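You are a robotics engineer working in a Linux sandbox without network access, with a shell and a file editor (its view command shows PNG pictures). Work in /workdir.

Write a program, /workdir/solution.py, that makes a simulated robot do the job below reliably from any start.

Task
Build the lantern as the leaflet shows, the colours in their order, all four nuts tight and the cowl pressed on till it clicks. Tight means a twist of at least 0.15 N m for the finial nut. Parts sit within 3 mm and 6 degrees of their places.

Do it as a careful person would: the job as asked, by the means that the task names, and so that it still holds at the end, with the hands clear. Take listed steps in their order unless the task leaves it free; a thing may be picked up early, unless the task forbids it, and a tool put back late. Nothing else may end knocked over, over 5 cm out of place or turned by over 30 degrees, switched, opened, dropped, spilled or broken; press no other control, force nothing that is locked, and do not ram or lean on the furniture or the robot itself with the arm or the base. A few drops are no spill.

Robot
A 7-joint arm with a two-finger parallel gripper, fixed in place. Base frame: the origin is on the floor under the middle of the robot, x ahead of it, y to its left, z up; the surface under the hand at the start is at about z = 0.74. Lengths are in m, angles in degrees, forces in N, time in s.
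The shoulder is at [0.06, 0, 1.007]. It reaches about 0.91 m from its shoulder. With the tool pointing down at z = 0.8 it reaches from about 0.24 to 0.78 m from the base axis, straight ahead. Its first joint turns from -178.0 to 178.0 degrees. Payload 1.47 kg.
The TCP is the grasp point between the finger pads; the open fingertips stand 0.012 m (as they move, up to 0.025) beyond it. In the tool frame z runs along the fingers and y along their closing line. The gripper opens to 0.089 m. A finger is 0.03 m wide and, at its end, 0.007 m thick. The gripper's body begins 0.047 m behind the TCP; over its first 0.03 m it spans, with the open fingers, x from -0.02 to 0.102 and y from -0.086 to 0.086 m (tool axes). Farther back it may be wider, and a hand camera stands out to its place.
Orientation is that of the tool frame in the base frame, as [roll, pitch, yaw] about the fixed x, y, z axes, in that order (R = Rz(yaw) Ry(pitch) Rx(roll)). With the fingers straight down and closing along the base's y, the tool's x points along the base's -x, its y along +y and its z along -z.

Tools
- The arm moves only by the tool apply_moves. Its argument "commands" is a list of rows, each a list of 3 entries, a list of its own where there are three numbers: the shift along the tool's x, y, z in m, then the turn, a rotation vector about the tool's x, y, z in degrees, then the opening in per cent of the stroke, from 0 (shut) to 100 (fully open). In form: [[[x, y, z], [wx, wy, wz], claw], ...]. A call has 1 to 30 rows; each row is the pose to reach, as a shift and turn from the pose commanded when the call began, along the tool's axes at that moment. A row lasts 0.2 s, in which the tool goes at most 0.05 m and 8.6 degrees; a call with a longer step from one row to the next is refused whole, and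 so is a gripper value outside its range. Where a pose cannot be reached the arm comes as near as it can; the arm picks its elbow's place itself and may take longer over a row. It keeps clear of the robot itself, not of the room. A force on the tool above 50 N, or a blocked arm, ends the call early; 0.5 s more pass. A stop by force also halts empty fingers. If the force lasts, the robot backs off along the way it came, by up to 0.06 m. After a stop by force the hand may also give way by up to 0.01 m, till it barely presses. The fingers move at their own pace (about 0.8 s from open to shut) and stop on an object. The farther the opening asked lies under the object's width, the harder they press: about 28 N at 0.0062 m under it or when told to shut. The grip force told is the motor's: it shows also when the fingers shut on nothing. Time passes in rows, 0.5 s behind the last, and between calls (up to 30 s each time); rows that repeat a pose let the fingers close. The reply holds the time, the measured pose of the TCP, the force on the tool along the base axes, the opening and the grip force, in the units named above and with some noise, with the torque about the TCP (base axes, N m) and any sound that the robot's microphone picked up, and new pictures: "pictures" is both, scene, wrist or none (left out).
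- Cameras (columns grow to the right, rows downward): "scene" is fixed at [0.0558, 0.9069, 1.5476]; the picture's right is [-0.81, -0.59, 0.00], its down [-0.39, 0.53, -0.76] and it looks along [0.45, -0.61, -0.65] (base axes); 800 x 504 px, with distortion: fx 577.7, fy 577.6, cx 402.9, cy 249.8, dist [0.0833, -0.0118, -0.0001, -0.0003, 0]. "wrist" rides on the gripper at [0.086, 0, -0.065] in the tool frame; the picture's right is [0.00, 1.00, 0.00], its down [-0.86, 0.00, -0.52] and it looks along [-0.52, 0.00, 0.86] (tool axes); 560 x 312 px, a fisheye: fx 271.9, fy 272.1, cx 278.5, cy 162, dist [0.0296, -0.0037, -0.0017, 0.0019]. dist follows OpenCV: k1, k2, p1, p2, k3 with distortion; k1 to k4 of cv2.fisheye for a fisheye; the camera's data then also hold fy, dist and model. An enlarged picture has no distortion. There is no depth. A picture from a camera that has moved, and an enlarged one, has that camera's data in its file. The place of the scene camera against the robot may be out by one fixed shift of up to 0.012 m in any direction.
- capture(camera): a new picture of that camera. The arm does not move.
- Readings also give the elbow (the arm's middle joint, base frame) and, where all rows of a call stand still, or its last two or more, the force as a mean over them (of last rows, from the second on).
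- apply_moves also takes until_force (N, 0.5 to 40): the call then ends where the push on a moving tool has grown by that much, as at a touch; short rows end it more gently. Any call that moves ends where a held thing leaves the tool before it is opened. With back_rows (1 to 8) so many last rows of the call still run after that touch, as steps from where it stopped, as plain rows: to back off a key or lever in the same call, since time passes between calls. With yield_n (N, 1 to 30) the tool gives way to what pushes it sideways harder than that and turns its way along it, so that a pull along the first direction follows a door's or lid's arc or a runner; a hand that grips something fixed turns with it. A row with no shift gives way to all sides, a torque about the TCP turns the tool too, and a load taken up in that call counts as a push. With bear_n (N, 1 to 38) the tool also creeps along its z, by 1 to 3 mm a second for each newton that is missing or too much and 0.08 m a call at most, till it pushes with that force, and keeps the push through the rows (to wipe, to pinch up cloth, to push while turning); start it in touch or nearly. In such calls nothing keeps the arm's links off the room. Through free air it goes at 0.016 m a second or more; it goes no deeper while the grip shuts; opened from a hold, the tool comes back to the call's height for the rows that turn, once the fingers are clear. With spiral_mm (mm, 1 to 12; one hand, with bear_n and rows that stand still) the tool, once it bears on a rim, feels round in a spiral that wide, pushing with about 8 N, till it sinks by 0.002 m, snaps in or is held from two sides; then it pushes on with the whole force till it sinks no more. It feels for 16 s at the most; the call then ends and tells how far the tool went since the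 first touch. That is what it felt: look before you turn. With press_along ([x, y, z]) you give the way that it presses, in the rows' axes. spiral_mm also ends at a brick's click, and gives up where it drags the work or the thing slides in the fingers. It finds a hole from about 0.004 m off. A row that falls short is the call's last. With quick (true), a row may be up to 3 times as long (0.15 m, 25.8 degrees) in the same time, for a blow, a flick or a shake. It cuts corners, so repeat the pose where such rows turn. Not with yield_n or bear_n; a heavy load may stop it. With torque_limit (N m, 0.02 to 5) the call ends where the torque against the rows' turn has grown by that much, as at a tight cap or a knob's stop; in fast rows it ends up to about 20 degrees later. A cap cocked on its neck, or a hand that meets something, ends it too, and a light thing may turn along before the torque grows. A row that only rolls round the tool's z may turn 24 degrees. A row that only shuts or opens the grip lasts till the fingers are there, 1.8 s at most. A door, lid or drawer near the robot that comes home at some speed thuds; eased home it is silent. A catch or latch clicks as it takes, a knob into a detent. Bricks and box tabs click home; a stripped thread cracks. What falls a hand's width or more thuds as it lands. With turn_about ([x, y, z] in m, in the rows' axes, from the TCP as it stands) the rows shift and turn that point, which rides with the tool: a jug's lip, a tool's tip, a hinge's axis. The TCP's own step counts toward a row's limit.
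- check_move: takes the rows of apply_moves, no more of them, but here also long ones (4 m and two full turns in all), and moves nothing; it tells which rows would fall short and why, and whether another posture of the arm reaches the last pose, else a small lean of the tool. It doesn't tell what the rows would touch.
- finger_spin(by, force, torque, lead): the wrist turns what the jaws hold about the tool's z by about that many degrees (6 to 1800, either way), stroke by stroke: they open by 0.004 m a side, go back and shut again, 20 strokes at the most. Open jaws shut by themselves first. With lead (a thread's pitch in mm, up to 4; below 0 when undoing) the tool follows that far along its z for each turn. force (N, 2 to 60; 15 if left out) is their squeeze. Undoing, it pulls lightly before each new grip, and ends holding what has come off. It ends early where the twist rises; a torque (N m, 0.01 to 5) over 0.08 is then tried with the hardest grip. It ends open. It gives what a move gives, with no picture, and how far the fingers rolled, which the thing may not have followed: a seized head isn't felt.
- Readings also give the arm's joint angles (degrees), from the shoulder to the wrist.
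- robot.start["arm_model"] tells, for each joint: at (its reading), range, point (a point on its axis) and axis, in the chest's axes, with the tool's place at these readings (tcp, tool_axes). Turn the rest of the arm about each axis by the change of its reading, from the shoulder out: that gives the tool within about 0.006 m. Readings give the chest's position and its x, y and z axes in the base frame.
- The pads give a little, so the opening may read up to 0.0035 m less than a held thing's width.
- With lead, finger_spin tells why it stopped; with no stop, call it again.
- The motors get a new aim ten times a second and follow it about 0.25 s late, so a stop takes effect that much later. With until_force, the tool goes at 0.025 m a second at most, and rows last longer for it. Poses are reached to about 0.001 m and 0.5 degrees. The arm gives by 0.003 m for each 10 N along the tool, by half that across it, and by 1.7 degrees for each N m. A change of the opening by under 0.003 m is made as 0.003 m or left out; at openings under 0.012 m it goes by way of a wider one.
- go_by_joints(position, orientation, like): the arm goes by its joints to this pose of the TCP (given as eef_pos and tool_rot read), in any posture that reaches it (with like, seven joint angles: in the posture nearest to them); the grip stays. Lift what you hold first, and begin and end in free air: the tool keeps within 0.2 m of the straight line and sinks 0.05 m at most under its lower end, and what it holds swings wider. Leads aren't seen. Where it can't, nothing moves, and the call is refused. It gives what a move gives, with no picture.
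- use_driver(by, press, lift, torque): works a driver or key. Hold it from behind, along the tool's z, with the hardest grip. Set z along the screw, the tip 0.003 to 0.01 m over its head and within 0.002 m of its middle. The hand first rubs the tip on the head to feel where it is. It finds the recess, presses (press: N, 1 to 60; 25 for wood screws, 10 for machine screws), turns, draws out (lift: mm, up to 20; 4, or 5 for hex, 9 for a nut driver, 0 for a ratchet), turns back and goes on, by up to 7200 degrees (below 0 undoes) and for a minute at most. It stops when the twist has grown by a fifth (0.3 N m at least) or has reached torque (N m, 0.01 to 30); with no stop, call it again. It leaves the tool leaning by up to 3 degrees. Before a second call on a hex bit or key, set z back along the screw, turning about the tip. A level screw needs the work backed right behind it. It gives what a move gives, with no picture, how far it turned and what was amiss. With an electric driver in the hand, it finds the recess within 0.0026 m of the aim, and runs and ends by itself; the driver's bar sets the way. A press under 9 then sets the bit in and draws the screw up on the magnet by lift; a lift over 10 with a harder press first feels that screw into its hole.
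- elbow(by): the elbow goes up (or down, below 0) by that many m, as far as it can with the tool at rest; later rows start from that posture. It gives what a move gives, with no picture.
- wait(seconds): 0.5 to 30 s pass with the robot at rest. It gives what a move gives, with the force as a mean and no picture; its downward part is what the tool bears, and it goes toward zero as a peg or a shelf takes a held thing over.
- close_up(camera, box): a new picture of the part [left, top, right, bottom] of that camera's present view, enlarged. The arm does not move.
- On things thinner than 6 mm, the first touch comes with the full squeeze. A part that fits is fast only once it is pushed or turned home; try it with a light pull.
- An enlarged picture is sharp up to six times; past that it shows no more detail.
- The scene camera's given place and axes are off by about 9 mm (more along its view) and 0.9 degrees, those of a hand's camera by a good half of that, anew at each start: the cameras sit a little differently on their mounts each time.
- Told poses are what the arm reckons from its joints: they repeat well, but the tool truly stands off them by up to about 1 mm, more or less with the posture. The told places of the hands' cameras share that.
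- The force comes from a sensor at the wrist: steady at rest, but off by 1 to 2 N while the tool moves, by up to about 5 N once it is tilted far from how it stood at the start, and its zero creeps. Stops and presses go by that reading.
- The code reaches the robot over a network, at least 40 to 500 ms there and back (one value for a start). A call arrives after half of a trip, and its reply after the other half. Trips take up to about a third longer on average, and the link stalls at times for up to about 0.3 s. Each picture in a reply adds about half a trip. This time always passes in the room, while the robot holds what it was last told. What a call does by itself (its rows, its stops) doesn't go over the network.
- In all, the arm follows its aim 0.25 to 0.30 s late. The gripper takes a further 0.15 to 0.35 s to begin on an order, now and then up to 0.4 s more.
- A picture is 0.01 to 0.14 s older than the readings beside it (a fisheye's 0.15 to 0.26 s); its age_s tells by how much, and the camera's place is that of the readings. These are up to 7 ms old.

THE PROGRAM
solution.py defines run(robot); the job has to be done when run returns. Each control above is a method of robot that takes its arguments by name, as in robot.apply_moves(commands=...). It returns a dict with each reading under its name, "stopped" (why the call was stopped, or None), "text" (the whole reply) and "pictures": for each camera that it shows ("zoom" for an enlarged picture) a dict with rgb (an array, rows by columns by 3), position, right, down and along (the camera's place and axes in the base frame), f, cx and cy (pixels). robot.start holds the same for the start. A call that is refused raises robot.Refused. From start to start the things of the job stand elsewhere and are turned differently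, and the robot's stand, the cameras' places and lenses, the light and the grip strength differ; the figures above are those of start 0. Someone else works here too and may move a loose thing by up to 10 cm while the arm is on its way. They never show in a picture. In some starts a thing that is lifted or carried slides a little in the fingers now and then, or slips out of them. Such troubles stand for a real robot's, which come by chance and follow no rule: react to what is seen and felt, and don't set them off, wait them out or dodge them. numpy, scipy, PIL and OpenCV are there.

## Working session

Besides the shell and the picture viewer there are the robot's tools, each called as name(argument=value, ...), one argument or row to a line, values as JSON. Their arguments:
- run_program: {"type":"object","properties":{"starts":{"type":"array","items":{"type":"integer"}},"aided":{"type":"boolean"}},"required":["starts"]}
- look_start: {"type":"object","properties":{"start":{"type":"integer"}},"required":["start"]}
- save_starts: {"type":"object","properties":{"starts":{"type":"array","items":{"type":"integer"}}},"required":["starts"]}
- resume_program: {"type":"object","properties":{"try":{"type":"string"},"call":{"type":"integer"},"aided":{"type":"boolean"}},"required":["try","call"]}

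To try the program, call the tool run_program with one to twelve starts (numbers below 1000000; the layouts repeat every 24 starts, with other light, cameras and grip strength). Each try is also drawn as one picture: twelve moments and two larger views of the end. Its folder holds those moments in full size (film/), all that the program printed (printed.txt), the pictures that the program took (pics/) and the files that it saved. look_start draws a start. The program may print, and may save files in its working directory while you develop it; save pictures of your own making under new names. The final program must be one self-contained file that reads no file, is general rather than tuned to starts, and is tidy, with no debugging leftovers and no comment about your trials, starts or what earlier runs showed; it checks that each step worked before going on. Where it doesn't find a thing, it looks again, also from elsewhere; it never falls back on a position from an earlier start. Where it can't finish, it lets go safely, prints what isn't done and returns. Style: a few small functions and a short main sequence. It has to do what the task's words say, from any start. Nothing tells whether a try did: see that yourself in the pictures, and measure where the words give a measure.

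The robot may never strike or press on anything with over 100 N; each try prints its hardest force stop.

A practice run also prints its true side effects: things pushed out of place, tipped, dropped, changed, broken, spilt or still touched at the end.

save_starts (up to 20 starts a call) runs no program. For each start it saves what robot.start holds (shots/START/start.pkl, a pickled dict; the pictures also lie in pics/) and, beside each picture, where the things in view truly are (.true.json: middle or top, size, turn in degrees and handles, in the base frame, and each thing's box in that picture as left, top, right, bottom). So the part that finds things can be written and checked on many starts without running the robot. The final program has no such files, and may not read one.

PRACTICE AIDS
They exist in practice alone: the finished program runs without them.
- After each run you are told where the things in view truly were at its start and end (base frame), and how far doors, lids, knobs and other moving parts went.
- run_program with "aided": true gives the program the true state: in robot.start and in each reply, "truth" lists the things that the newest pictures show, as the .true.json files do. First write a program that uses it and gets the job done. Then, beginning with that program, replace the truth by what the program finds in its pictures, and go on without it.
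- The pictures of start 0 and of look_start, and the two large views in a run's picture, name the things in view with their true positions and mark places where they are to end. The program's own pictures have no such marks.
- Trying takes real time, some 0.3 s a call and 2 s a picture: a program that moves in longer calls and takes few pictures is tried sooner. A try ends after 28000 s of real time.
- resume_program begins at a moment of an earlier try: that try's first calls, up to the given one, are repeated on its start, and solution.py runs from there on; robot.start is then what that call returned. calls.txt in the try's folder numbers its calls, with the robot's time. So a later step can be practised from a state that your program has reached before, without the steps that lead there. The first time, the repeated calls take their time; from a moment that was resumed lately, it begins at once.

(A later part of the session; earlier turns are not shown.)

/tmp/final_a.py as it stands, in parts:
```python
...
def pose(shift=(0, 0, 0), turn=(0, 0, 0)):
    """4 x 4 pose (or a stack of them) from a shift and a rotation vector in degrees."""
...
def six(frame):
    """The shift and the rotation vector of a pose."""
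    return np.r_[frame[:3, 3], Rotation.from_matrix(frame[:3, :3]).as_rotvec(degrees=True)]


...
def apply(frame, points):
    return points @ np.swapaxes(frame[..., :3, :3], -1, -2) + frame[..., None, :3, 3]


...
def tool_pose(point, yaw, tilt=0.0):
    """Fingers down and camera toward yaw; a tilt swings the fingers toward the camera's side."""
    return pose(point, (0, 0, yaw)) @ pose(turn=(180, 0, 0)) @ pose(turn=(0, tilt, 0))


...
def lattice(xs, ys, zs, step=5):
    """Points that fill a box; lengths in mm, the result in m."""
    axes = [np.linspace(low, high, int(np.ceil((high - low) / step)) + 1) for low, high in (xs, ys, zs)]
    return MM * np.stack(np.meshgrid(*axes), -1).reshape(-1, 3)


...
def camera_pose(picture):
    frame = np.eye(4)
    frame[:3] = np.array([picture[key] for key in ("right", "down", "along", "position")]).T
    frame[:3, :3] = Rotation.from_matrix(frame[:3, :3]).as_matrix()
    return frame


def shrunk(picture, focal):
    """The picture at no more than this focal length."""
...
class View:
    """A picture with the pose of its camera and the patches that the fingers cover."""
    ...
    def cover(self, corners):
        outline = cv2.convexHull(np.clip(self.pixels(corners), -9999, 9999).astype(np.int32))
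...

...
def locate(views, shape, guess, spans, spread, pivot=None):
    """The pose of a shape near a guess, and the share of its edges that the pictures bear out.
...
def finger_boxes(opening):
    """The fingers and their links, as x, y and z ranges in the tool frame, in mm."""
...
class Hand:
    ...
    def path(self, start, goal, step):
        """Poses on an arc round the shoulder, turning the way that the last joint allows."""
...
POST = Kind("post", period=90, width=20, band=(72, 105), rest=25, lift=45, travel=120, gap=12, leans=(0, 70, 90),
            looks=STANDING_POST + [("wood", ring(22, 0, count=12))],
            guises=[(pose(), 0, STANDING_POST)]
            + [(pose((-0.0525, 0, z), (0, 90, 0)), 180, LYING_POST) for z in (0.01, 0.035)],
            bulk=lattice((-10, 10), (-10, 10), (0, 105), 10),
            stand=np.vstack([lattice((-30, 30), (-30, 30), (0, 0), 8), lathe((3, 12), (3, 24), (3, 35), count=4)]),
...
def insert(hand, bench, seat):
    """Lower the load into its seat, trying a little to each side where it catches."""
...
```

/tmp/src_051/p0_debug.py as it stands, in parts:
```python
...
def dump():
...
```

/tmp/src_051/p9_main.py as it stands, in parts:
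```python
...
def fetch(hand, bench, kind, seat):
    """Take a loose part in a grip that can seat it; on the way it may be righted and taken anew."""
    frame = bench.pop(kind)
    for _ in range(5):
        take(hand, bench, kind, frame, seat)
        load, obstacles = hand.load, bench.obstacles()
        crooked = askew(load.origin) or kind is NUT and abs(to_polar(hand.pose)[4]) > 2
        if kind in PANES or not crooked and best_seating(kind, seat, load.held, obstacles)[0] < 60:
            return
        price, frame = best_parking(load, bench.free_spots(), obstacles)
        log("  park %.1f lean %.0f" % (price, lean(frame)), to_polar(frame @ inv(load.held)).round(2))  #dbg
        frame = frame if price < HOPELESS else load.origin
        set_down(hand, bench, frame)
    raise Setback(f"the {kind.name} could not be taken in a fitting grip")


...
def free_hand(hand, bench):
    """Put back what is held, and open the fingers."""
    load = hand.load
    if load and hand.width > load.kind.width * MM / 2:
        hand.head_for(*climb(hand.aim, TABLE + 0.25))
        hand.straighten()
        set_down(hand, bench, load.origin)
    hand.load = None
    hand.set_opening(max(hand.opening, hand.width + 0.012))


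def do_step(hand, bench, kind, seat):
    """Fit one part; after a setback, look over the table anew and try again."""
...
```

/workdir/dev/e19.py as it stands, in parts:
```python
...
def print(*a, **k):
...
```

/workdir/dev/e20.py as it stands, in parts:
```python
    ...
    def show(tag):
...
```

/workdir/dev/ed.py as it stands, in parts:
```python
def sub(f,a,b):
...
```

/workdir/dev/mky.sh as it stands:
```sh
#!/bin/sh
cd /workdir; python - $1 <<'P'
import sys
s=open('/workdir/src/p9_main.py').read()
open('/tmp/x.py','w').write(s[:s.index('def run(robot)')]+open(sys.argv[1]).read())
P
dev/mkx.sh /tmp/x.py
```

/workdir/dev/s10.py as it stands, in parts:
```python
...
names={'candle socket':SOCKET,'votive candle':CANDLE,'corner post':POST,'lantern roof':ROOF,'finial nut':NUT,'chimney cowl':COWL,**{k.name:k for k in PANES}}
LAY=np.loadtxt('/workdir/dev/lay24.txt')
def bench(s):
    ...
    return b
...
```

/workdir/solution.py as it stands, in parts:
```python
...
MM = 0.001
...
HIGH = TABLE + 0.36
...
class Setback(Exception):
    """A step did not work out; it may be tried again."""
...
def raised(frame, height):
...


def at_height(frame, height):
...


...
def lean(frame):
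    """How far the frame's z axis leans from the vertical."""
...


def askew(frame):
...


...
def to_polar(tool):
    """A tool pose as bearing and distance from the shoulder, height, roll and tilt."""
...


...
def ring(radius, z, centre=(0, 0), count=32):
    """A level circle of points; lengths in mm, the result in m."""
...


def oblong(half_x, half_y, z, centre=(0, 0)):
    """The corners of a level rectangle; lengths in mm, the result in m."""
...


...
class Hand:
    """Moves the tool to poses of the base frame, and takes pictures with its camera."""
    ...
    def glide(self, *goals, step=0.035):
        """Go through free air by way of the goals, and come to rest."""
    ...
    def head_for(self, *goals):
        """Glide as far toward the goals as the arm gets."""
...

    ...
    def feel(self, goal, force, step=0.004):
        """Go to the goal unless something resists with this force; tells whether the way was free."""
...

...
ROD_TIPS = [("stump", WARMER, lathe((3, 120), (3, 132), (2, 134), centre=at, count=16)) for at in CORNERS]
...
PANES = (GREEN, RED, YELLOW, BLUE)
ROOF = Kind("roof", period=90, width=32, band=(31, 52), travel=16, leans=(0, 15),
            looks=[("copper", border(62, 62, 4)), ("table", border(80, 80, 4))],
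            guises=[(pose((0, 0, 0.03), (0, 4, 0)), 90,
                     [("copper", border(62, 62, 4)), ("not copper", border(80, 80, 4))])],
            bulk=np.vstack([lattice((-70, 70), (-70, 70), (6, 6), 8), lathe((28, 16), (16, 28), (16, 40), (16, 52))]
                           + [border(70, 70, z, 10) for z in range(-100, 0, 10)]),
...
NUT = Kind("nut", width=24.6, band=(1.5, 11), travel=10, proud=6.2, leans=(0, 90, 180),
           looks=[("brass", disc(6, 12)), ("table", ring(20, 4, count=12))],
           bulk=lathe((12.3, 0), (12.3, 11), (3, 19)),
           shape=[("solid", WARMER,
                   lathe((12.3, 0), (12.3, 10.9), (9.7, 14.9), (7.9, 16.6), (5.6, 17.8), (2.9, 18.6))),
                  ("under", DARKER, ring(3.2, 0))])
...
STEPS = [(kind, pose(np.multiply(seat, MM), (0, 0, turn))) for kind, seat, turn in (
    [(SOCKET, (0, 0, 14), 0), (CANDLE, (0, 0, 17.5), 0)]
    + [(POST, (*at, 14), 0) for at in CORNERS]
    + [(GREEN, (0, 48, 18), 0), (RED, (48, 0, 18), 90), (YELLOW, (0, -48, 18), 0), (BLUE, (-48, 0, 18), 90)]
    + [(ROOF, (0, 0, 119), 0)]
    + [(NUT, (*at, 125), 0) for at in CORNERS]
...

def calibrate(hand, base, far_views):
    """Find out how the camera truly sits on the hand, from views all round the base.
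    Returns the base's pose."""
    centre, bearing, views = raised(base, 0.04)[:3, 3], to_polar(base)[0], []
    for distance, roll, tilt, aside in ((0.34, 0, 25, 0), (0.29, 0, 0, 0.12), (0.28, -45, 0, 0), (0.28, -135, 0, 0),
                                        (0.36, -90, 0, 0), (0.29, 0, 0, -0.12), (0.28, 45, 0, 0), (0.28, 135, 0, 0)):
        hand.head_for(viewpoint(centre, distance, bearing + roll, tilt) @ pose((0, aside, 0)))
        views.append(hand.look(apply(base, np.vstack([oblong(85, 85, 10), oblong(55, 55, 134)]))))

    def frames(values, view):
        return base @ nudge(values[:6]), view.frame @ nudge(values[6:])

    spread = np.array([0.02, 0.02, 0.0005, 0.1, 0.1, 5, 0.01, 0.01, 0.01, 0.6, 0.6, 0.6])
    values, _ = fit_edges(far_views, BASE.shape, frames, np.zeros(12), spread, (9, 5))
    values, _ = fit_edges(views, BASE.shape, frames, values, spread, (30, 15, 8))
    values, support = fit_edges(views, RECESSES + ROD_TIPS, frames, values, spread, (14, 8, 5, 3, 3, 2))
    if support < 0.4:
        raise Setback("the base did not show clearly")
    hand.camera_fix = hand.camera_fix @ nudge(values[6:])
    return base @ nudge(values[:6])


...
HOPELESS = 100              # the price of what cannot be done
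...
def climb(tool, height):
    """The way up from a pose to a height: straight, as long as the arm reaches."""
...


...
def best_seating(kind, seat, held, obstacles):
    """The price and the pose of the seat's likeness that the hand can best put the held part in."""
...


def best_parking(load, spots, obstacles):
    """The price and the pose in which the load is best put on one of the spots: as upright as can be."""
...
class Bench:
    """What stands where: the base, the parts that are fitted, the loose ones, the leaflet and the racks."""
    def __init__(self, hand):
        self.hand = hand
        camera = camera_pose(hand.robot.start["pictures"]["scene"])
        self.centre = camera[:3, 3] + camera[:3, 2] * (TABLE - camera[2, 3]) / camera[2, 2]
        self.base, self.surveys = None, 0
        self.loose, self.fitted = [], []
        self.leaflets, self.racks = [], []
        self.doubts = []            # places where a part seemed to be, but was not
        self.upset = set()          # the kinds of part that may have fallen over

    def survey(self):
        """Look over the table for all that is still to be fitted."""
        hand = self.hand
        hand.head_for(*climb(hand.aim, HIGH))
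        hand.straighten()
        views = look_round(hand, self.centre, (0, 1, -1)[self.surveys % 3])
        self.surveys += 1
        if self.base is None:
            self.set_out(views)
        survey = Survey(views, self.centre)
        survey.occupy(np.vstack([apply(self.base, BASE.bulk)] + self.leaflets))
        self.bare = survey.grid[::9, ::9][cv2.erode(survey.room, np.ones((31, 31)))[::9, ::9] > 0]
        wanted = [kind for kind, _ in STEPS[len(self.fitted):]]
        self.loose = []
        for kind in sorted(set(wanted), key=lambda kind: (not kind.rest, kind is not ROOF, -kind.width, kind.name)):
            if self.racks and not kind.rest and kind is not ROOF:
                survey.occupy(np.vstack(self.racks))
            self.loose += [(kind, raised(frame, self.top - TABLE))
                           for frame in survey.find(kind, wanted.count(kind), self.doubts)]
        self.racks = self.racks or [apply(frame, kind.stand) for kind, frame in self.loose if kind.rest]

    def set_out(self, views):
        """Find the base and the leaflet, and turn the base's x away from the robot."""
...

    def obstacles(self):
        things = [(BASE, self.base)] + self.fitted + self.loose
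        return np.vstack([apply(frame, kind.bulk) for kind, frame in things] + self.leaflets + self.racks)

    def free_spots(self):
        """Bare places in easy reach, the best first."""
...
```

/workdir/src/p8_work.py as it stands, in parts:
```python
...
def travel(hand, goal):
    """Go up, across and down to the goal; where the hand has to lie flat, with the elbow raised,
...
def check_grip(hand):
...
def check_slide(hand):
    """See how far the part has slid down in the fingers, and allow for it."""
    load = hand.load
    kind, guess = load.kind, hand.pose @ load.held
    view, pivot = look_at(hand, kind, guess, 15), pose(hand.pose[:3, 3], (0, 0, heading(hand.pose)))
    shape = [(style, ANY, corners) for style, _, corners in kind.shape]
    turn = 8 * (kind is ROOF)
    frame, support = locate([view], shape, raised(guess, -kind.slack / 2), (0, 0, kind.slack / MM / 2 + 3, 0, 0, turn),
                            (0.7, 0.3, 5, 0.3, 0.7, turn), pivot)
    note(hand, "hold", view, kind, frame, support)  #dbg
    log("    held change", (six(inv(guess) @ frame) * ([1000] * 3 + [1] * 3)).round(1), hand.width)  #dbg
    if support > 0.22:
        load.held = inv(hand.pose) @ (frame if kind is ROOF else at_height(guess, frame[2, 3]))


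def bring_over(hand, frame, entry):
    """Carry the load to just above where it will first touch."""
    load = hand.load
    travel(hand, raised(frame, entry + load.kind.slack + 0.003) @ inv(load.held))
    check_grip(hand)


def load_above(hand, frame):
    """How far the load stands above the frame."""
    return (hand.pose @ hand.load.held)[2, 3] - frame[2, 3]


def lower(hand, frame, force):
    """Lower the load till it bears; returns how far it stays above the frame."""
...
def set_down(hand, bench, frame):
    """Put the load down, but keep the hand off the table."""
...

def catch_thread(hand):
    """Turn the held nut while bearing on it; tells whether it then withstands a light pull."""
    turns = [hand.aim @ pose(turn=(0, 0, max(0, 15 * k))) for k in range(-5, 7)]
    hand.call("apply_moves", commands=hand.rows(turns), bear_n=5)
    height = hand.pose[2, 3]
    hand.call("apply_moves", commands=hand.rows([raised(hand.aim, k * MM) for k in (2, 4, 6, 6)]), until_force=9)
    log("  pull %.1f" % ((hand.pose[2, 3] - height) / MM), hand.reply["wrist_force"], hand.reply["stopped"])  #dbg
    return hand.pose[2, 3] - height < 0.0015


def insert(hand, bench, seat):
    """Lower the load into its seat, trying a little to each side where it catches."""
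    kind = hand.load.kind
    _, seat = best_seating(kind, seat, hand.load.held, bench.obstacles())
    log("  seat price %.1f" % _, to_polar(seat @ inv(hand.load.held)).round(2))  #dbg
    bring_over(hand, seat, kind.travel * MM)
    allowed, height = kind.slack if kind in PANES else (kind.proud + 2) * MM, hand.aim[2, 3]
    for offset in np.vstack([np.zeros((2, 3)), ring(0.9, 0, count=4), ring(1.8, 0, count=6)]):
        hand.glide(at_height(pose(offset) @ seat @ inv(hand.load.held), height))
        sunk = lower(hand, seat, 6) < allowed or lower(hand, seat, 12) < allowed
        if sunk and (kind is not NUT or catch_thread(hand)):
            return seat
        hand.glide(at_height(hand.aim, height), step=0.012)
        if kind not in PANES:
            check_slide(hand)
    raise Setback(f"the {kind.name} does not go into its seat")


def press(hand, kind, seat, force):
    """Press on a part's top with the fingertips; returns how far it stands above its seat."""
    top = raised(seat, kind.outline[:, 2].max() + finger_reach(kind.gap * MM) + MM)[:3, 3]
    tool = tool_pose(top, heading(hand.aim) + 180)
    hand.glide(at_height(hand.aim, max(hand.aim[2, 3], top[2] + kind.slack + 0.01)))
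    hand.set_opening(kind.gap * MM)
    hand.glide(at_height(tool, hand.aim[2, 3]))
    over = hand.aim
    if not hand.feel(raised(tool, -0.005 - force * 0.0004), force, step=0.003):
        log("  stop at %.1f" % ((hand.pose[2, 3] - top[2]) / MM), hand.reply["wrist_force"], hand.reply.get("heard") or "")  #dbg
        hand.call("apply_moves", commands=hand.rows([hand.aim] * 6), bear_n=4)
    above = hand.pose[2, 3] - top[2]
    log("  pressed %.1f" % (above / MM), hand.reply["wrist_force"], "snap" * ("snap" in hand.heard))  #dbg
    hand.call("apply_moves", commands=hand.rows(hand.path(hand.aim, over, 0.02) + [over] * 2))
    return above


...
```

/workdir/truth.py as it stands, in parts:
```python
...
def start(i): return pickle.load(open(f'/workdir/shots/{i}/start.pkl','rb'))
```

View /workdir/v/m1.png

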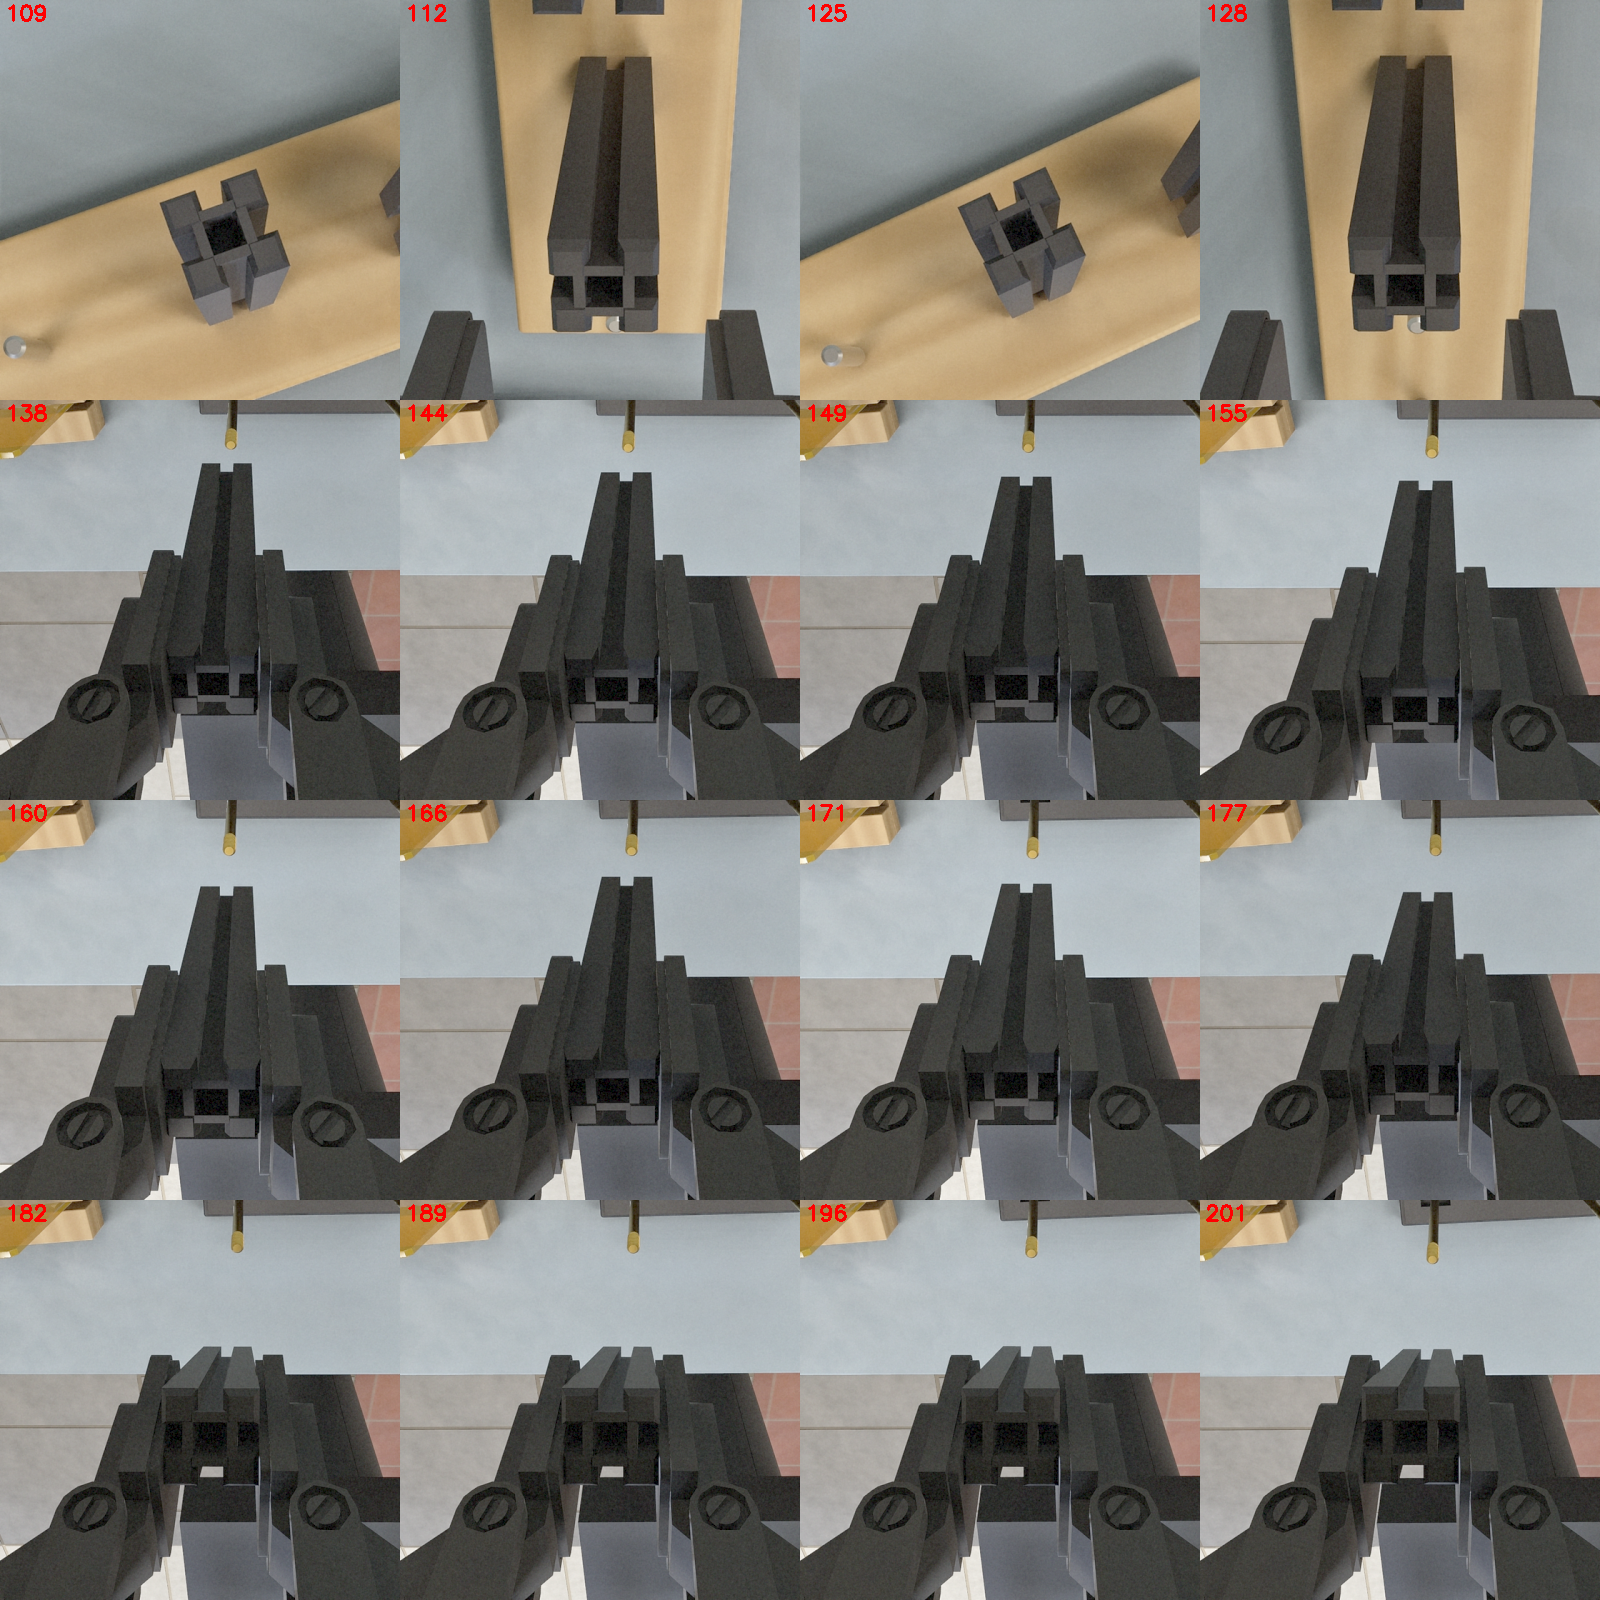

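```bash
cd /workdir && cat > dev/e22.py <<'E'

def run(robot):
    robot = Spy(robot)
    robot.start = {**robot.wait(seconds=0.5), "pictures": robot.capture(camera="wrist")["pictures"]}
    print(robot.start["eef_pos"], robot.start["tool_rot"], robot.start["width"], robot.start["joint angles"])
    for t in robot.truth:
        if "post" in t["name"] or "base" in t["name"]: print({k: v for k, v in t.items() if k != "box"})
    robot.close_up(camera="wrist", box=[215, 60, 345, 230])
    robot.capture(camera="scene")
    for t in robot.truth:
        if "post" in t["name"] or "base" in t["name"]: print({k: v for k, v in t.items() if k != "box"})
E
dev/mky.sh dev/e22.py && echo built
```

```text
built
```

resume_program(
  try="052_start116",
  call=106,
  aided=true,
)

```text
start 116: the program ran to its end; ended at 239 s after 4 calls; force stops 0; side effects: lantern post2 is still touched; picture: runs/053_start116/film.png
truly, at the start (base frame, m): candle socket middle [0.827, -0.072, 0.75], turned 79.0 degrees; votive candle middle [0.468, 0.04, 0.767], turned -96.0 degrees; corner post middle [0.611, -0.057, 0.818], turned -82.0 degrees; blue pane middle [0.634, 0.313, 0.802], turned -85.0 degrees; corner post middle [0.619, -0.117, 0.818], turned -82.0 degrees; yellow pane middle [0.534, 0.305, 0.802], turned -85.0 degrees; corner post middle [0.627, -0.176, 0.818], turned -82.0 degrees; red pane middle [0.684, 0.317, 0.802], turned -85.0 degrees; corner post middle [0.635, -0.236, 0.818], turned -82.0 degrees; green pane middle [0.584, 0.309, 0.802], turned -85.0 degrees; lantern roof middle [0.637, 0.525, 0.766], turned -54.0 degrees; finial nut middle [0.743, 0.135, 0.749], turned -17.0 degrees; finial nut middle [0.466, -0.075, 0.749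], turned -39.0 degrees; finial nut middle [0.525, -0.101, 0.749], turned 5.0 degrees; finial nut middle [0.507, -0.354, 0.749], turned 82.0 degrees; chimney cowl middle [0.441, -0.339, 0.753], turned -9.0 degrees
truly, at the end (base frame, m): candle socket middle [0.601, 0.101, 0.764], turned 91.0 degrees; votive candle middle [0.6, 0.101, 0.785], turned -81.0 degrees; corner post middle [0.648, 0.148, 0.807], turned 0.0 degrees; blue pane middle [0.634, 0.313, 0.802], turned -85.0 degrees; corner post middle [0.648, 0.052, 0.807], turned 0.0 degrees; yellow pane middle [0.534, 0.305, 0.802], turned -85.0 degrees; corner post middle [0.553, 0.148, 0.963], turned 0.0 degrees; red pane middle [0.684, 0.317, 0.802], turned -85.0 degrees; corner post middle [0.635, -0.236, 0.818], turned -82.0 degrees; green pane middle [0.584, 0.309, 0.802], turned -85.0 degrees; lantern roof middle [0.637, 0.525, 0.766], turned -54.0 degrees; finial nut middle [0.743, 0.135, 0.749], turned -17.0 degrees; finial nut middle [0.466, -0.075, 0.749], turned -39.0 degrees; finial nut middle [0.525, -0.101, 0.749], turned 5.0 degrees; finial nut middle [0.507, -0.354, 0.749], turned 82.0 degrees; chimney cowl middle [0.441, -0.339, 0.753], turned -9.0 degrees
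[0.5523, 0.1481, 1.0072] [-179.9, -0.2, -0.2] 0.0199 [2.4, 7.3, 15.2, 101.9, -1.9, 70.9, 18.3]
{'name': 'corner post', 'centre': [0.648, 0.148, 0.807], 'size': [0.02, 0.02, 0.105], 'yaw': 0.0, 'tilt': 0, 'foot_top_z': [0.754, 0.859]}
{'name': 'corner post', 'centre': [0.648, 0.052, 0.807], 'size': [0.02, 0.02, 0.105], 'yaw': 0.0, 'tilt': 0, 'foot_top_z': [0.754, 0.859]}
{'name': 'corner post', 'centre': [0.553, 0.148, 0.963], 'size': [0.02, 0.02, 0.105], 'yaw': 0.0, 'tilt': 0, 'foot_top_z': [0.91, 1.016]}
{'name': 'corner post', 'centre': [0.635, -0.236, 0.818], 'size': [0.02, 0.02, 0.105], 'yaw': -82.0, 'tilt': 0, 'foot_top_z': [0.765, 0.87]}
{'name': 'corner post', 'centre': [0.648, 0.148, 0.807], 'size': [0.02, 0.02, 0.105], 'yaw': 0.0, 'tilt': 0, 'foot_top_z': [0.754, 0.859]}
{'name': 'corner post', 'centre': [0.648, 0.052, 0.807], 'size': [0.02, 0.02, 0.105], 'yaw': 0.0, 'tilt': 0, 'foot_top_z': [0.754, 0.859]}
{'name': 'corner post', 'centre': [0.553, 0.148, 0.963], 'size': [0.02, 0.02, 0.105], 'yaw': 0.0, 'tilt': 0, 'foot_top_z': [0.91, 1.016]}
{'name': 'corner post', 'centre': [0.635, -0.236, 0.818], 'size': [0.02, 0.02, 0.105], 'yaw': -82.0, 'tilt': 0, 'foot_top_z': [0.765, 0.87]}
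```

```bash
cd /workdir && ls runs/053_start116/pics; cat > /tmp/q.py <<'E'
import cv2, json, numpy as np, sys, glob
sys.path.insert(0,'/tmp')
import final_a as S
def load(p):
    j=json.load(open(p.replace('.png','.json'))); j['rgb']=cv2.imread(p)[...,::-1].copy(); return j
lens=load('runs/052_start116/pics/000_wrist.png')
mount=np.linalg.inv(S.tool_pose((0,0,0),0))
ps=sorted(glob.glob('runs/053_start116/pics/*zoom.png'))+['runs/052_start116/pics/%03d_zoom.png'%n for n in (138,144,149,155,160,166,171,177)]
# nominal mount
cam=np.eye(4); cam[:3,0]=(0,1,0); cam[:3,2]=(-0.5145,0,0.8575); cam[:3,1]=np.cross(cam[:3,2],cam[:3,0]); cam[:3,3]=(0.086,0,-0.065)
tiles=[]
for p in ps:
    pic=S.shrunk(load(p),600); fr=S.camera_pose(pic); tool=fr@np.linalg.inv(cam)
    v=S.View(pic,fr)
    for box in S.finger_boxes(0.02): v.cover(S.apply(tool,S.lattice(*np.add(box,(-.5,.5)),step=15)))
    guess=S.pose(tool[:3,3]+(0,0,-0.0965))
    shape=[(s,S.ANY,c) for s,_,c in S.POST.shape]
    pivot=S.pose(tool[:3,3])
    f,sup=S.locate([v],shape,guess,(0,0,8,0,4,0),(3,3,5,1,4,1),pivot)
    rel=np.linalg.inv(S.pose(tool[:3,3]))@f
    print(p[-12:],(tool[:3,3]*1000).round(1),'foot',(rel[:3,3]*1000).round(1),'turn',S.six(rel)[3:].round(1),'%.2f'%sup)
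E
python /tmp/q.py
```

```text
137_wrist.json
137_wrist.png
138_zoom.json
138_zoom.png
139_scene.json
139_scene.png
138_zoom.png [ 554.2  148.4 1006.1] foot [ -2.4  -0.7 -94.3] turn [ 0.4  1.6 -0. ] 0.36
138_zoom.png [ 554.5  148.6 1006.6] foot [  -1.2   -1.2 -103.9] turn [-0.1  0.6 -0. ] 0.31
144_zoom.png [ 554.3  148.  1005.5] foot [  -4.2   -1.6 -103.6] turn [-1.1  2.5 -0. ] 0.25
149_zoom.png [ 554.7  148.4 1006. ] foot [  -5.8   -1.6 -102.8] turn [-0.3  3.7 -0. ] 0.24
155_zoom.png [ 554.7  149.8 1006.1] foot [  -4.3   -1.5 -102.6] turn [-0.8  2.7 -0.1] 0.22
160_zoom.png [ 553.6  148.1 1006.7] foot [  -7.7   -1.5 -104.2] turn [-1.   4.2 -0.1] 0.27
166_zoom.png [ 554.5  147.4 1006.8] foot [  -5.3   -1.6 -102.9] turn [-0.9  3.1 -0.1] 0.17
171_zoom.png [ 555.8  148.4 1005.8] foot [  -2.2   -2.3 -101.3] turn [-1.4  2.9 -0.1] 0.19
177_zoom.png [ 554.7  150.  1006. ] foot [   2.8   -2.9 -104.2] turn [-1.4 -1.9 -0.2] 0.18
```

```bash
cd /workdir && cat > dev/e22.py <<'E'

def run(robot):
    robot = Spy(robot)
    robot.start = {**robot.wait(seconds=0.5), "pictures": robot.capture(camera="wrist")["pictures"]}
    print(robot.start["eef_pos"], robot.start["tool_rot"], robot.start["width"], robot.start["wrist_force"], robot.start["torque"])
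    robot.close_up(camera="wrist", box=[250, 90, 310, 150])
    robot.capture(camera="scene")
    for t in robot.truth:
        if "post" in t["name"] and t["centre"][2] > 0.85: print({k: v for k, v in t.items() if k != "box"})
E
dev/mky.sh dev/e22.py && echo built
```

```text
built
```

resume_program(
  try="052_start116",
  call=107,
  aided=true,
)

```text
start 116: the program ran to its end; ended at 242 s after 4 calls; force stops 0; side effects: lantern post2 is still touched; picture: runs/054_start116/film.png
truly, at the start (base frame, m): candle socket middle [0.827, -0.072, 0.75], turned 79.0 degrees; votive candle middle [0.468, 0.04, 0.767], turned -96.0 degrees; corner post middle [0.611, -0.057, 0.818], turned -82.0 degrees; blue pane middle [0.634, 0.313, 0.802], turned -85.0 degrees; corner post middle [0.619, -0.117, 0.818], turned -82.0 degrees; yellow pane middle [0.534, 0.305, 0.802], turned -85.0 degrees; corner post middle [0.627, -0.176, 0.818], turned -82.0 degrees; red pane middle [0.684, 0.317, 0.802], turned -85.0 degrees; corner post middle [0.635, -0.236, 0.818], turned -82.0 degrees; green pane middle [0.584, 0.309, 0.802], turned -85.0 degrees; lantern roof middle [0.637, 0.525, 0.766], turned -54.0 degrees; finial nut middle [0.743, 0.135, 0.749], turned -17.0 degrees; finial nut middle [0.466, -0.075, 0.749], turned -39.0 degrees; finial nut middle [0.525, -0.101, 0.749], turned 5.0 degrees; finial nut middle [0.507, -0.354, 0.749], turned 82.0 degrees; chimney cowl middle [0.441, -0.339, 0.753], turned -9.0 degrees
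truly, at the end (base frame, m): candle socket middle [0.601, 0.101, 0.764], turned 91.0 degrees; votive candle middle [0.6, 0.101, 0.785], turned -81.0 degrees; corner post middle [0.648, 0.148, 0.807], turned 0.0 degrees; blue pane middle [0.634, 0.313, 0.802], turned -85.0 degrees; corner post middle [0.648, 0.052, 0.807], turned 0.0 degrees; yellow pane middle [0.534, 0.305, 0.802], turned -85.0 degrees; corner post middle [0.554, 0.148, 0.927], turned 0.0 degrees; red pane middle [0.684, 0.317, 0.802], turned -85.0 degrees; corner post middle [0.635, -0.236, 0.818], turned -82.0 degrees; green pane middle [0.584, 0.309, 0.802], turned -85.0 degrees; lantern roof middle [0.637, 0.525, 0.766], turned -54.0 degrees; finial nut middle [0.743, 0.135, 0.749], turned -17.0 degrees; finial nut middle [0.466, -0.075, 0.749], turned -39.0 degrees; finial nut middle [0.525, -0.101, 0.749], turned 5.0 degrees; finial nut middle [0.507, -0.354, 0.749], turned 82.0 degrees; chimney cowl middle [0.441, -0.339, 0.753], turned -9.0 degrees
[0.5528, 0.1481, 0.9712] [-179.9, -0.1, -0.2] 0.0199 [0.0, 0.3, 0.1] [-0.1, 0.05, -0.01]
{'name': 'corner post', 'centre': [0.554, 0.148, 0.927], 'size': [0.02, 0.02, 0.105], 'yaw': 0.0, 'tilt': 0, 'foot_top_z': [0.874, 0.98]}
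```

resume_program(
  try="052_start116",
  call=108,
  aided=true,
)

```text
start 116: the program ran to its end; ended at 244 s after 4 calls; force stops 0; side effects: lantern post2 is still touched; picture: runs/055_start116/film.png
truly, at the start (base frame, m): candle socket middle [0.827, -0.072, 0.75], turned 79.0 degrees; votive candle middle [0.468, 0.04, 0.767], turned -96.0 degrees; corner post middle [0.611, -0.057, 0.818], turned -82.0 degrees; blue pane middle [0.634, 0.313, 0.802], turned -85.0 degrees; corner post middle [0.619, -0.117, 0.818], turned -82.0 degrees; yellow pane middle [0.534, 0.305, 0.802], turned -85.0 degrees; corner post middle [0.627, -0.176, 0.818], turned -82.0 degrees; red pane middle [0.684, 0.317, 0.802], turned -85.0 degrees; corner post middle [0.635, -0.236, 0.818], turned -82.0 degrees; green pane middle [0.584, 0.309, 0.802], turned -85.0 degrees; lantern roof middle [0.637, 0.525, 0.766], turned -54.0 degrees; finial nut middle [0.743, 0.135, 0.749], turned -17.0 degrees; finial nut middle [0.466, -0.075, 0.749], turned -39.0 degrees; finial nut middle [0.525, -0.101, 0.749], turned 5.0 degrees; finial nut middle [0.507, -0.354, 0.749], turned 82.0 degrees; chimney cowl middle [0.441, -0.339, 0.753], turned -9.0 degrees
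truly, at the end (base frame, m): candle socket middle [0.601, 0.101, 0.764], turned 91.0 degrees; votive candle middle [0.6, 0.101, 0.785], turned -81.0 degrees; corner post middle [0.648, 0.148, 0.807], turned 0.0 degrees; blue pane middle [0.634, 0.313, 0.802], turned -85.0 degrees; corner post middle [0.648, 0.052, 0.807], turned 0.0 degrees; yellow pane middle [0.534, 0.305, 0.802], turned -85.0 degrees; corner post middle [0.552, 0.149, 0.927], turned 0.0 degrees; red pane middle [0.684, 0.317, 0.802], turned -85.0 degrees; corner post middle [0.635, -0.236, 0.818], turned -82.0 degrees; green pane middle [0.584, 0.309, 0.802], turned -85.0 degrees; lantern roof middle [0.637, 0.525, 0.766], turned -54.0 degrees; finial nut middle [0.743, 0.135, 0.749], turned -17.0 degrees; finial nut middle [0.466, -0.075, 0.749], turned -39.0 degrees; finial nut middle [0.525, -0.101, 0.749], turned 5.0 degrees; finial nut middle [0.507, -0.354, 0.749], turned 82.0 degrees; chimney cowl middle [0.441, -0.339, 0.753], turned -9.0 degrees
[0.552, 0.1485, 0.9711] [-179.9, -0.2, -0.2] 0.0199 [0.1, 0.5, -0.8] [-0.09, 0.0, -0.01]
{'name': 'corner post', 'centre': [0.552, 0.149, 0.927], 'size': [0.02, 0.02, 0.105], 'yaw': 0.0, 'tilt': 3, 'foot_top_z': [0.874, 0.98]}
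```

resume_program(
  try="052_start116",
  call=122,
  aided=true,
)

```text
start 116: the program ran to its end; ended at 266 s after 4 calls; force stops 0; side effects: lantern post2 is still touched; picture: runs/056_start116/film.png
truly, at the start (base frame, m): candle socket middle [0.827, -0.072, 0.75], turned 79.0 degrees; votive candle middle [0.468, 0.04, 0.767], turned -96.0 degrees; corner post middle [0.611, -0.057, 0.818], turned -82.0 degrees; blue pane middle [0.634, 0.313, 0.802], turned -85.0 degrees; corner post middle [0.619, -0.117, 0.818], turned -82.0 degrees; yellow pane middle [0.534, 0.305, 0.802], turned -85.0 degrees; corner post middle [0.627, -0.176, 0.818], turned -82.0 degrees; red pane middle [0.684, 0.317, 0.802], turned -85.0 degrees; corner post middle [0.635, -0.236, 0.818], turned -82.0 degrees; green pane middle [0.584, 0.309, 0.802], turned -85.0 degrees; lantern roof middle [0.637, 0.525, 0.766], turned -54.0 degrees; finial nut middle [0.743, 0.135, 0.749], turned -17.0 degrees; finial nut middle [0.466, -0.075, 0.749], turned -39.0 degrees; finial nut middle [0.525, -0.101, 0.749], turned 5.0 degrees; finial nut middle [0.507, -0.354, 0.749], turned 82.0 degrees; chimney cowl middle [0.441, -0.339, 0.753], turned -9.0 degrees
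truly, at the end (base frame, m): candle socket middle [0.601, 0.101, 0.764], turned 91.0 degrees; votive candle middle [0.6, 0.101, 0.785], turned -81.0 degrees; corner post middle [0.648, 0.148, 0.807], turned 0.0 degrees; blue pane middle [0.634, 0.313, 0.802], turned -85.0 degrees; corner post middle [0.648, 0.052, 0.807], turned 0.0 degrees; yellow pane middle [0.534, 0.305, 0.802], turned -85.0 degrees; corner post middle [0.551, 0.149, 0.927], turned 0.0 degrees; red pane middle [0.684, 0.317, 0.802], turned -85.0 degrees; corner post middle [0.635, -0.236, 0.818], turned -82.0 degrees; green pane middle [0.584, 0.309, 0.802], turned -85.0 degrees; lantern roof middle [0.637, 0.525, 0.766], turned -54.0 degrees; finial nut middle [0.743, 0.135, 0.749], turned -17.0 degrees; finial nut middle [0.466, -0.075, 0.749], turned -39.0 degrees; finial nut middle [0.525, -0.101, 0.749], turned 5.0 degrees; finial nut middle [0.507, -0.354, 0.749], turned 82.0 degrees; chimney cowl middle [0.441, -0.339, 0.753], turned -9.0 degrees
[0.5529, 0.1493, 0.9701] [179.8, 0.1, 0.0] 0.0199 [0.1, -0.3, -0.7] [-0.11, 0.03, -0.01]
{'name': 'corner post', 'centre': [0.551, 0.149, 0.927], 'size': [0.02, 0.02, 0.105], 'yaw': 0.0, 'tilt': 7, 'foot_top_z': [0.873, 0.981]}
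```

```bash
cd /workdir && cat > dev/catch.py <<'E'
import glob,re,sys,collections
tot=collections.Counter(); cnt=collections.Counter()
for d in sorted(glob.glob('/workdir/runs/*_start*')):
    n=int(d.split('/')[-1][:3])
    if n<int(sys.argv[1]): continue
    try: L=open(d+'/log1.txt').read().splitlines()
    except: continue
    cur='';seq=[]
    def flush():
        if not seq: return
        k='pane' if 'pane' in cur else cur
        tot[k]+=1
        z0=float(seq[0].split(':')[1])
        if z0>{'post':60,'pane':60,'roof':12,'nut':9,'cowl':8,'socket':3,'candle':12}[k] and (len(sys.argv)<3 or k in sys.argv[2]):
            cnt[k]+=1; print(d.split('/')[-1],cur,' '.join(seq))
    for l in L:
        if re.match(r'^[A-Z ]+$',l) and l!='GAVE UP': flush(); cur=l.lower(); seq=[]
        elif l.startswith('  seat price'): flush(); seq=[]
        elif l.startswith('  down'):
            try: seq.append('%s:%.0f'%(l.split()[1],float(l.split('[')[1].split()[2])))
            except: pass
        elif 'held change' in l and seq: seq.append('h:%.0f'%float(l.split('[')[1].split()[2]))
    flush()
print(tot,cnt)
E
python dev/catch.py 34
```

```text
034_start12 green pane 6:96 12:96 6:96 12:96 6:96 12:96 6:96 12:96 6:1
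034_start15 blue pane 6:107 12:107 6:107 12:107 6:107 12:107 6:107 12:107 6:107 12:107 6:106 12:10
034_start17 post 6:120 12:-0
034_start17 roof 6:15 12:0
034_start45 green pane 6:119 12:24
040_start17 green pane 6:100 12:100 6:1
040_start45 post 6:122 12:121 h:-17 6:-12
040_start51 post 6:119 12:-0
040_start61 green pane 6:96 12:94 6:1
041_start12 yellow pane 6:96 12:96 6:96 12:96 6:96 12:96 6:96 12:96 6:1
041_start55 yellow pane 6:97 12:96 6:97 12:97 6:1
044_start59 blue pane 6:101 12:100 6:100 12:100 6:100 12:99 6:99 12:98 6:114 12:112 6:112 12:111 6:111 12:110 6:108 12:107 6:107 12:106 6:105 12:104 6:104 12:103 6:104 12:102
044_start59 blue pane 6:116 12:114 6:113 12:112 6:111 12:109 6:108 12:106 6:107 12:106 6:105 12:104 6:104 12:102 6:102 12:100 6:100 12:99 6:99 12:97 6:99 12:99 6:99 12:98
044_start59 blue pane 6:113 12:110 6:110 12:108 6:108 12:107 6:106 12:105 6:106 12:104 6:106 12:104 6:105 12:92 6:104 12:103 6:104 12:102 6:104 12:102 6:104 12:103 6:105 12:103
046_start59 blue pane 6:97 12:97 6:97 12:96 6:97 12:96 6:1
046_start71 socket 6:5 12:5 h:-8 6:-1
046_start73 post 6:121 12:3 h:-4 6:-1
046_start76 post 6:119 12:-0
050_start76 nut 6:10 12:6
Counter({'post': 210, 'pane': 193, 'nut': 157, 'candle': 56, 'socket': 54, 'roof': 41, 'cowl': 29}) Counter({'pane': 11, 'post': 5, 'roof': 1, 'socket': 1, 'nut': 1})
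```

```bash
cd /workdir && python - <<'E'
import sys; sys.path.insert(0,'/workdir/dev')
from ed import sub
s=open('src/p8_work.py').read()
a=s.index('def insert('); b=s.index('def press(')
s=s[:a]+'''def ease_in(hand, seat):
    """Lower a tall load slowly into its seat's mouth, as a hard touch would swing it in the fingers.
    Tells whether it got in."""
    entered = hand.feel(raised(hand.aim, (hand.load.kind.travel - 8) * MM - load_above(hand, seat)), 5, step=0.0015)
    log("  down", 5, (six(inv(seat) @ hand.pose @ hand.load.held) * ([1000] * 3 + [1] * 3)).round(1), hand.reply["wrist_force"], hand.reply["torque"]) if not entered else None  #dbg
    check_grip(hand)
    return entered


def sink(hand, seat, height):
    """Lower the load into its seat from this height, and once more if it turns out to have slid in
    the fingers. Tells whether it got there."""
    kind = hand.load.kind
    allowed = kind.slack if kind in PANES else (kind.proud + 2) * MM
    for _ in range(2):
        hand.glide(at_height(seat @ inv(hand.load.held), height))
        entered = kind.travel < 50 or ease_in(hand, seat)
        sunk = entered and (lower(hand, seat, 6) < allowed or lower(hand, seat, 12) < allowed)
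        if sunk and (kind is not NUT or catch_thread(hand)):
            return True
        hand.glide(at_height(hand.aim, height), step=0.012)
        if not entered or kind in PANES or check_slide(hand) < 0.5 * MM:
            break
    return False


def insert(hand, bench, seat):
    """Put the load into its seat, trying a little to each side where it catches."""
    kind = hand.load.kind
    _, seat = best_seating(kind, seat, hand.load.held, bench.obstacles())
    log("  seat price %.1f" % _, to_polar(seat @ inv(hand.load.held)).round(2))  #dbg
    travel(hand, raised(seat, (kind.travel + 3) * MM + kind.slack) @ inv(hand.load.held))
    check_grip(hand)
    height = hand.aim[2, 3]
    for offset in np.vstack([np.zeros(3), ring(1.2, 0, count=4), ring(2.4, 0, count=8)]):
        if sink(hand, seat @ pose(offset), height):
            return seat
    bench.pushed = True
    raise Setback(f"the {kind.name} does not go into its seat")


'''+s[b:]
a=s.index('def bring_over('); b=s.index('def load_above(')
s=s[:a]+s[b:]
open('src/p8_work.py','w').write(s)
sub('p8','''    """See how far the part has slid down in the fingers, and allow for it."""''','''    """See how far the part has slid in the fingers, and allow for it; returns how far that is."""''')
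sub('p8','''        load.held = inv(hand.pose) @ (frame if kind is ROOF else at_height(guess, frame[2, 3]))
''','''        load.held = inv(hand.pose) @ (frame if kind is ROOF else at_height(guess, frame[2, 3]))
    return norm(apply(hand.pose @ load.held, kind.outline) - apply(guess, kind.outline), axis=1).max()
''')
sub('p8','''def catch_thread(hand):''','''def put_aside(hand, bench):
    """Put the load on a free spot, or else back where it was; returns its pose."""
    load = hand.load
    price, frame = best_parking(load, bench.free_spots(), bench.obstacles())
    log("  park %.1f lean %.0f" % (price, lean(frame)), to_polar(frame @ inv(load.held)).round(2))  #dbg
    frame = frame if price < HOPELESS else load.origin
    set_down(hand, bench, frame)
    return frame


def catch_thread(hand):''')
s=open('src/p9_main.py').read()
a=s.index('        load, obstacles = hand.load'); b=s.index('    raise Setback(f"the {kind.name} could not be taken')
s=s[:a]+'''        crooked = askew(hand.load.origin) or kind is NUT and abs(to_polar(hand.pose)[4]) > 2
        if kind in PANES or not crooked and best_seating(kind, seat, hand.load.held, bench.obstacles())[0] < 60:
            return
        frame = put_aside(hand, bench)
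'''+s[b:]
open('src/p9_main.py','w').write(s)
sub('p9','''    """Put back what is held, and open the fingers."""''','''    """Put back what is held, a post on the table rather than on its peg, and open the fingers."""''')
sub('p9','''        set_down(hand, bench, load.origin)
''','''        if load.kind is POST:
            put_aside(hand, bench)
        else:
            set_down(hand, bench, load.origin)
''')
sub('p5','''def calibrate(hand, base, far_views):
    """Find out how the camera truly sits on the hand, from views all round the base.
    Returns the base's pose."""
    centre,''','''def circle_base(hand, base):
    """Close pictures from all round the base."""
    centre,''')
sub('p5','''oblong(55, 55, 134)]))))

''','''oblong(55, 55, 134)]))))
    return views


def calibrate(hand, base, far_views):
    """Find out how the camera truly sits on the hand, from views of the base; returns the base's pose."""
    views = circle_base(hand, base)

''')
sub('p7','''        self.base, self.surveys = None, 0
''','''        self.base, self.surveys = None, 0
        self.pushed = False         # whether the base may have been pushed out of its place
''')
sub('p7','''            self.set_out(views)
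''','''            self.set_out(views)
        elif self.pushed:
            self.check_base()
''')
sub('p7','''    def obstacles(self):''','''    def check_base(self):
        """Find the base anew, where the tips of its rods still show."""
        views = circle_base(self.hand, self.base)
        base, support = locate(views, ROD_TIPS, self.base, (12, 12, 0, 0, 0, 6), (10, 10, 0, 0, 0, 5))
        log("  NOTE base", (six(inv(self.base) @ base) * ([1000] * 3 + [1] * 3)).round(2), "%.2f" % support)  #dbg
        self.base, self.pushed = base if support > 0.4 else self.base, False

    def obstacles(self):''')
E
./mk.sh && grep -n "bring_over" solution.py; cat > dev/e23.py <<'E'

real_insert = insert
SEEN = set()
import builtins
def insert(hand, bench, seat):
    n, kind = len(bench.fitted), hand.load.kind
    if n not in SEEN and kind.travel > 50:
        SEEN.add(n)
        if n in PUSH:
            change = np.r_[RNG.normal(size=2), 0]; change *= RNG.uniform(5, 9) * MM / norm(change)
            wrong = pose(change, (0, 0, RNG.uniform(-3, 3)))
            log("  NOTE fake push", (six(wrong) * ([1000] * 3 + [1] * 3)).round(2))
            seat = bench.base @ wrong @ inv(bench.base) @ seat; bench.base = bench.base @ wrong
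        else:
            a, r = RNG.uniform(0, 2 * np.pi), RNG.uniform(1.7, 3.0)
            if RNG.random() < 0.6: a = np.pi * RNG.integers(2)
            log("  NOTE fake error %.1f %.1f" % (r * np.cos(a), r * np.sin(a)))
            hand.load.held = pose((r * MM * np.cos(a), r * MM * np.sin(a), 0)) @ hand.load.held
    return real_insert(hand, bench, seat)

def run(robot):
    global RNG, PUSH
    robot = Spy(robot)
    hand = Hand(robot); bench = Bench(hand)
    RNG = np.random.default_rng(int(abs(robot.start["pictures"]["scene"]["f"]) * 100))
    PUSH = {int(RNG.integers(2, 6)), int(RNG.integers(6, 10))}
    try:
        for kind, seat in STEPS[:11]:
            do_step(hand, bench, kind, seat)
    except Exception:
        log("GAVE UP"); log(traceback.format_exc())
    hand.head_for(*climb(hand.aim, HIGH))
    dump()
E
dev/mky.sh dev/e23.py && echo built
```

```text
built
```

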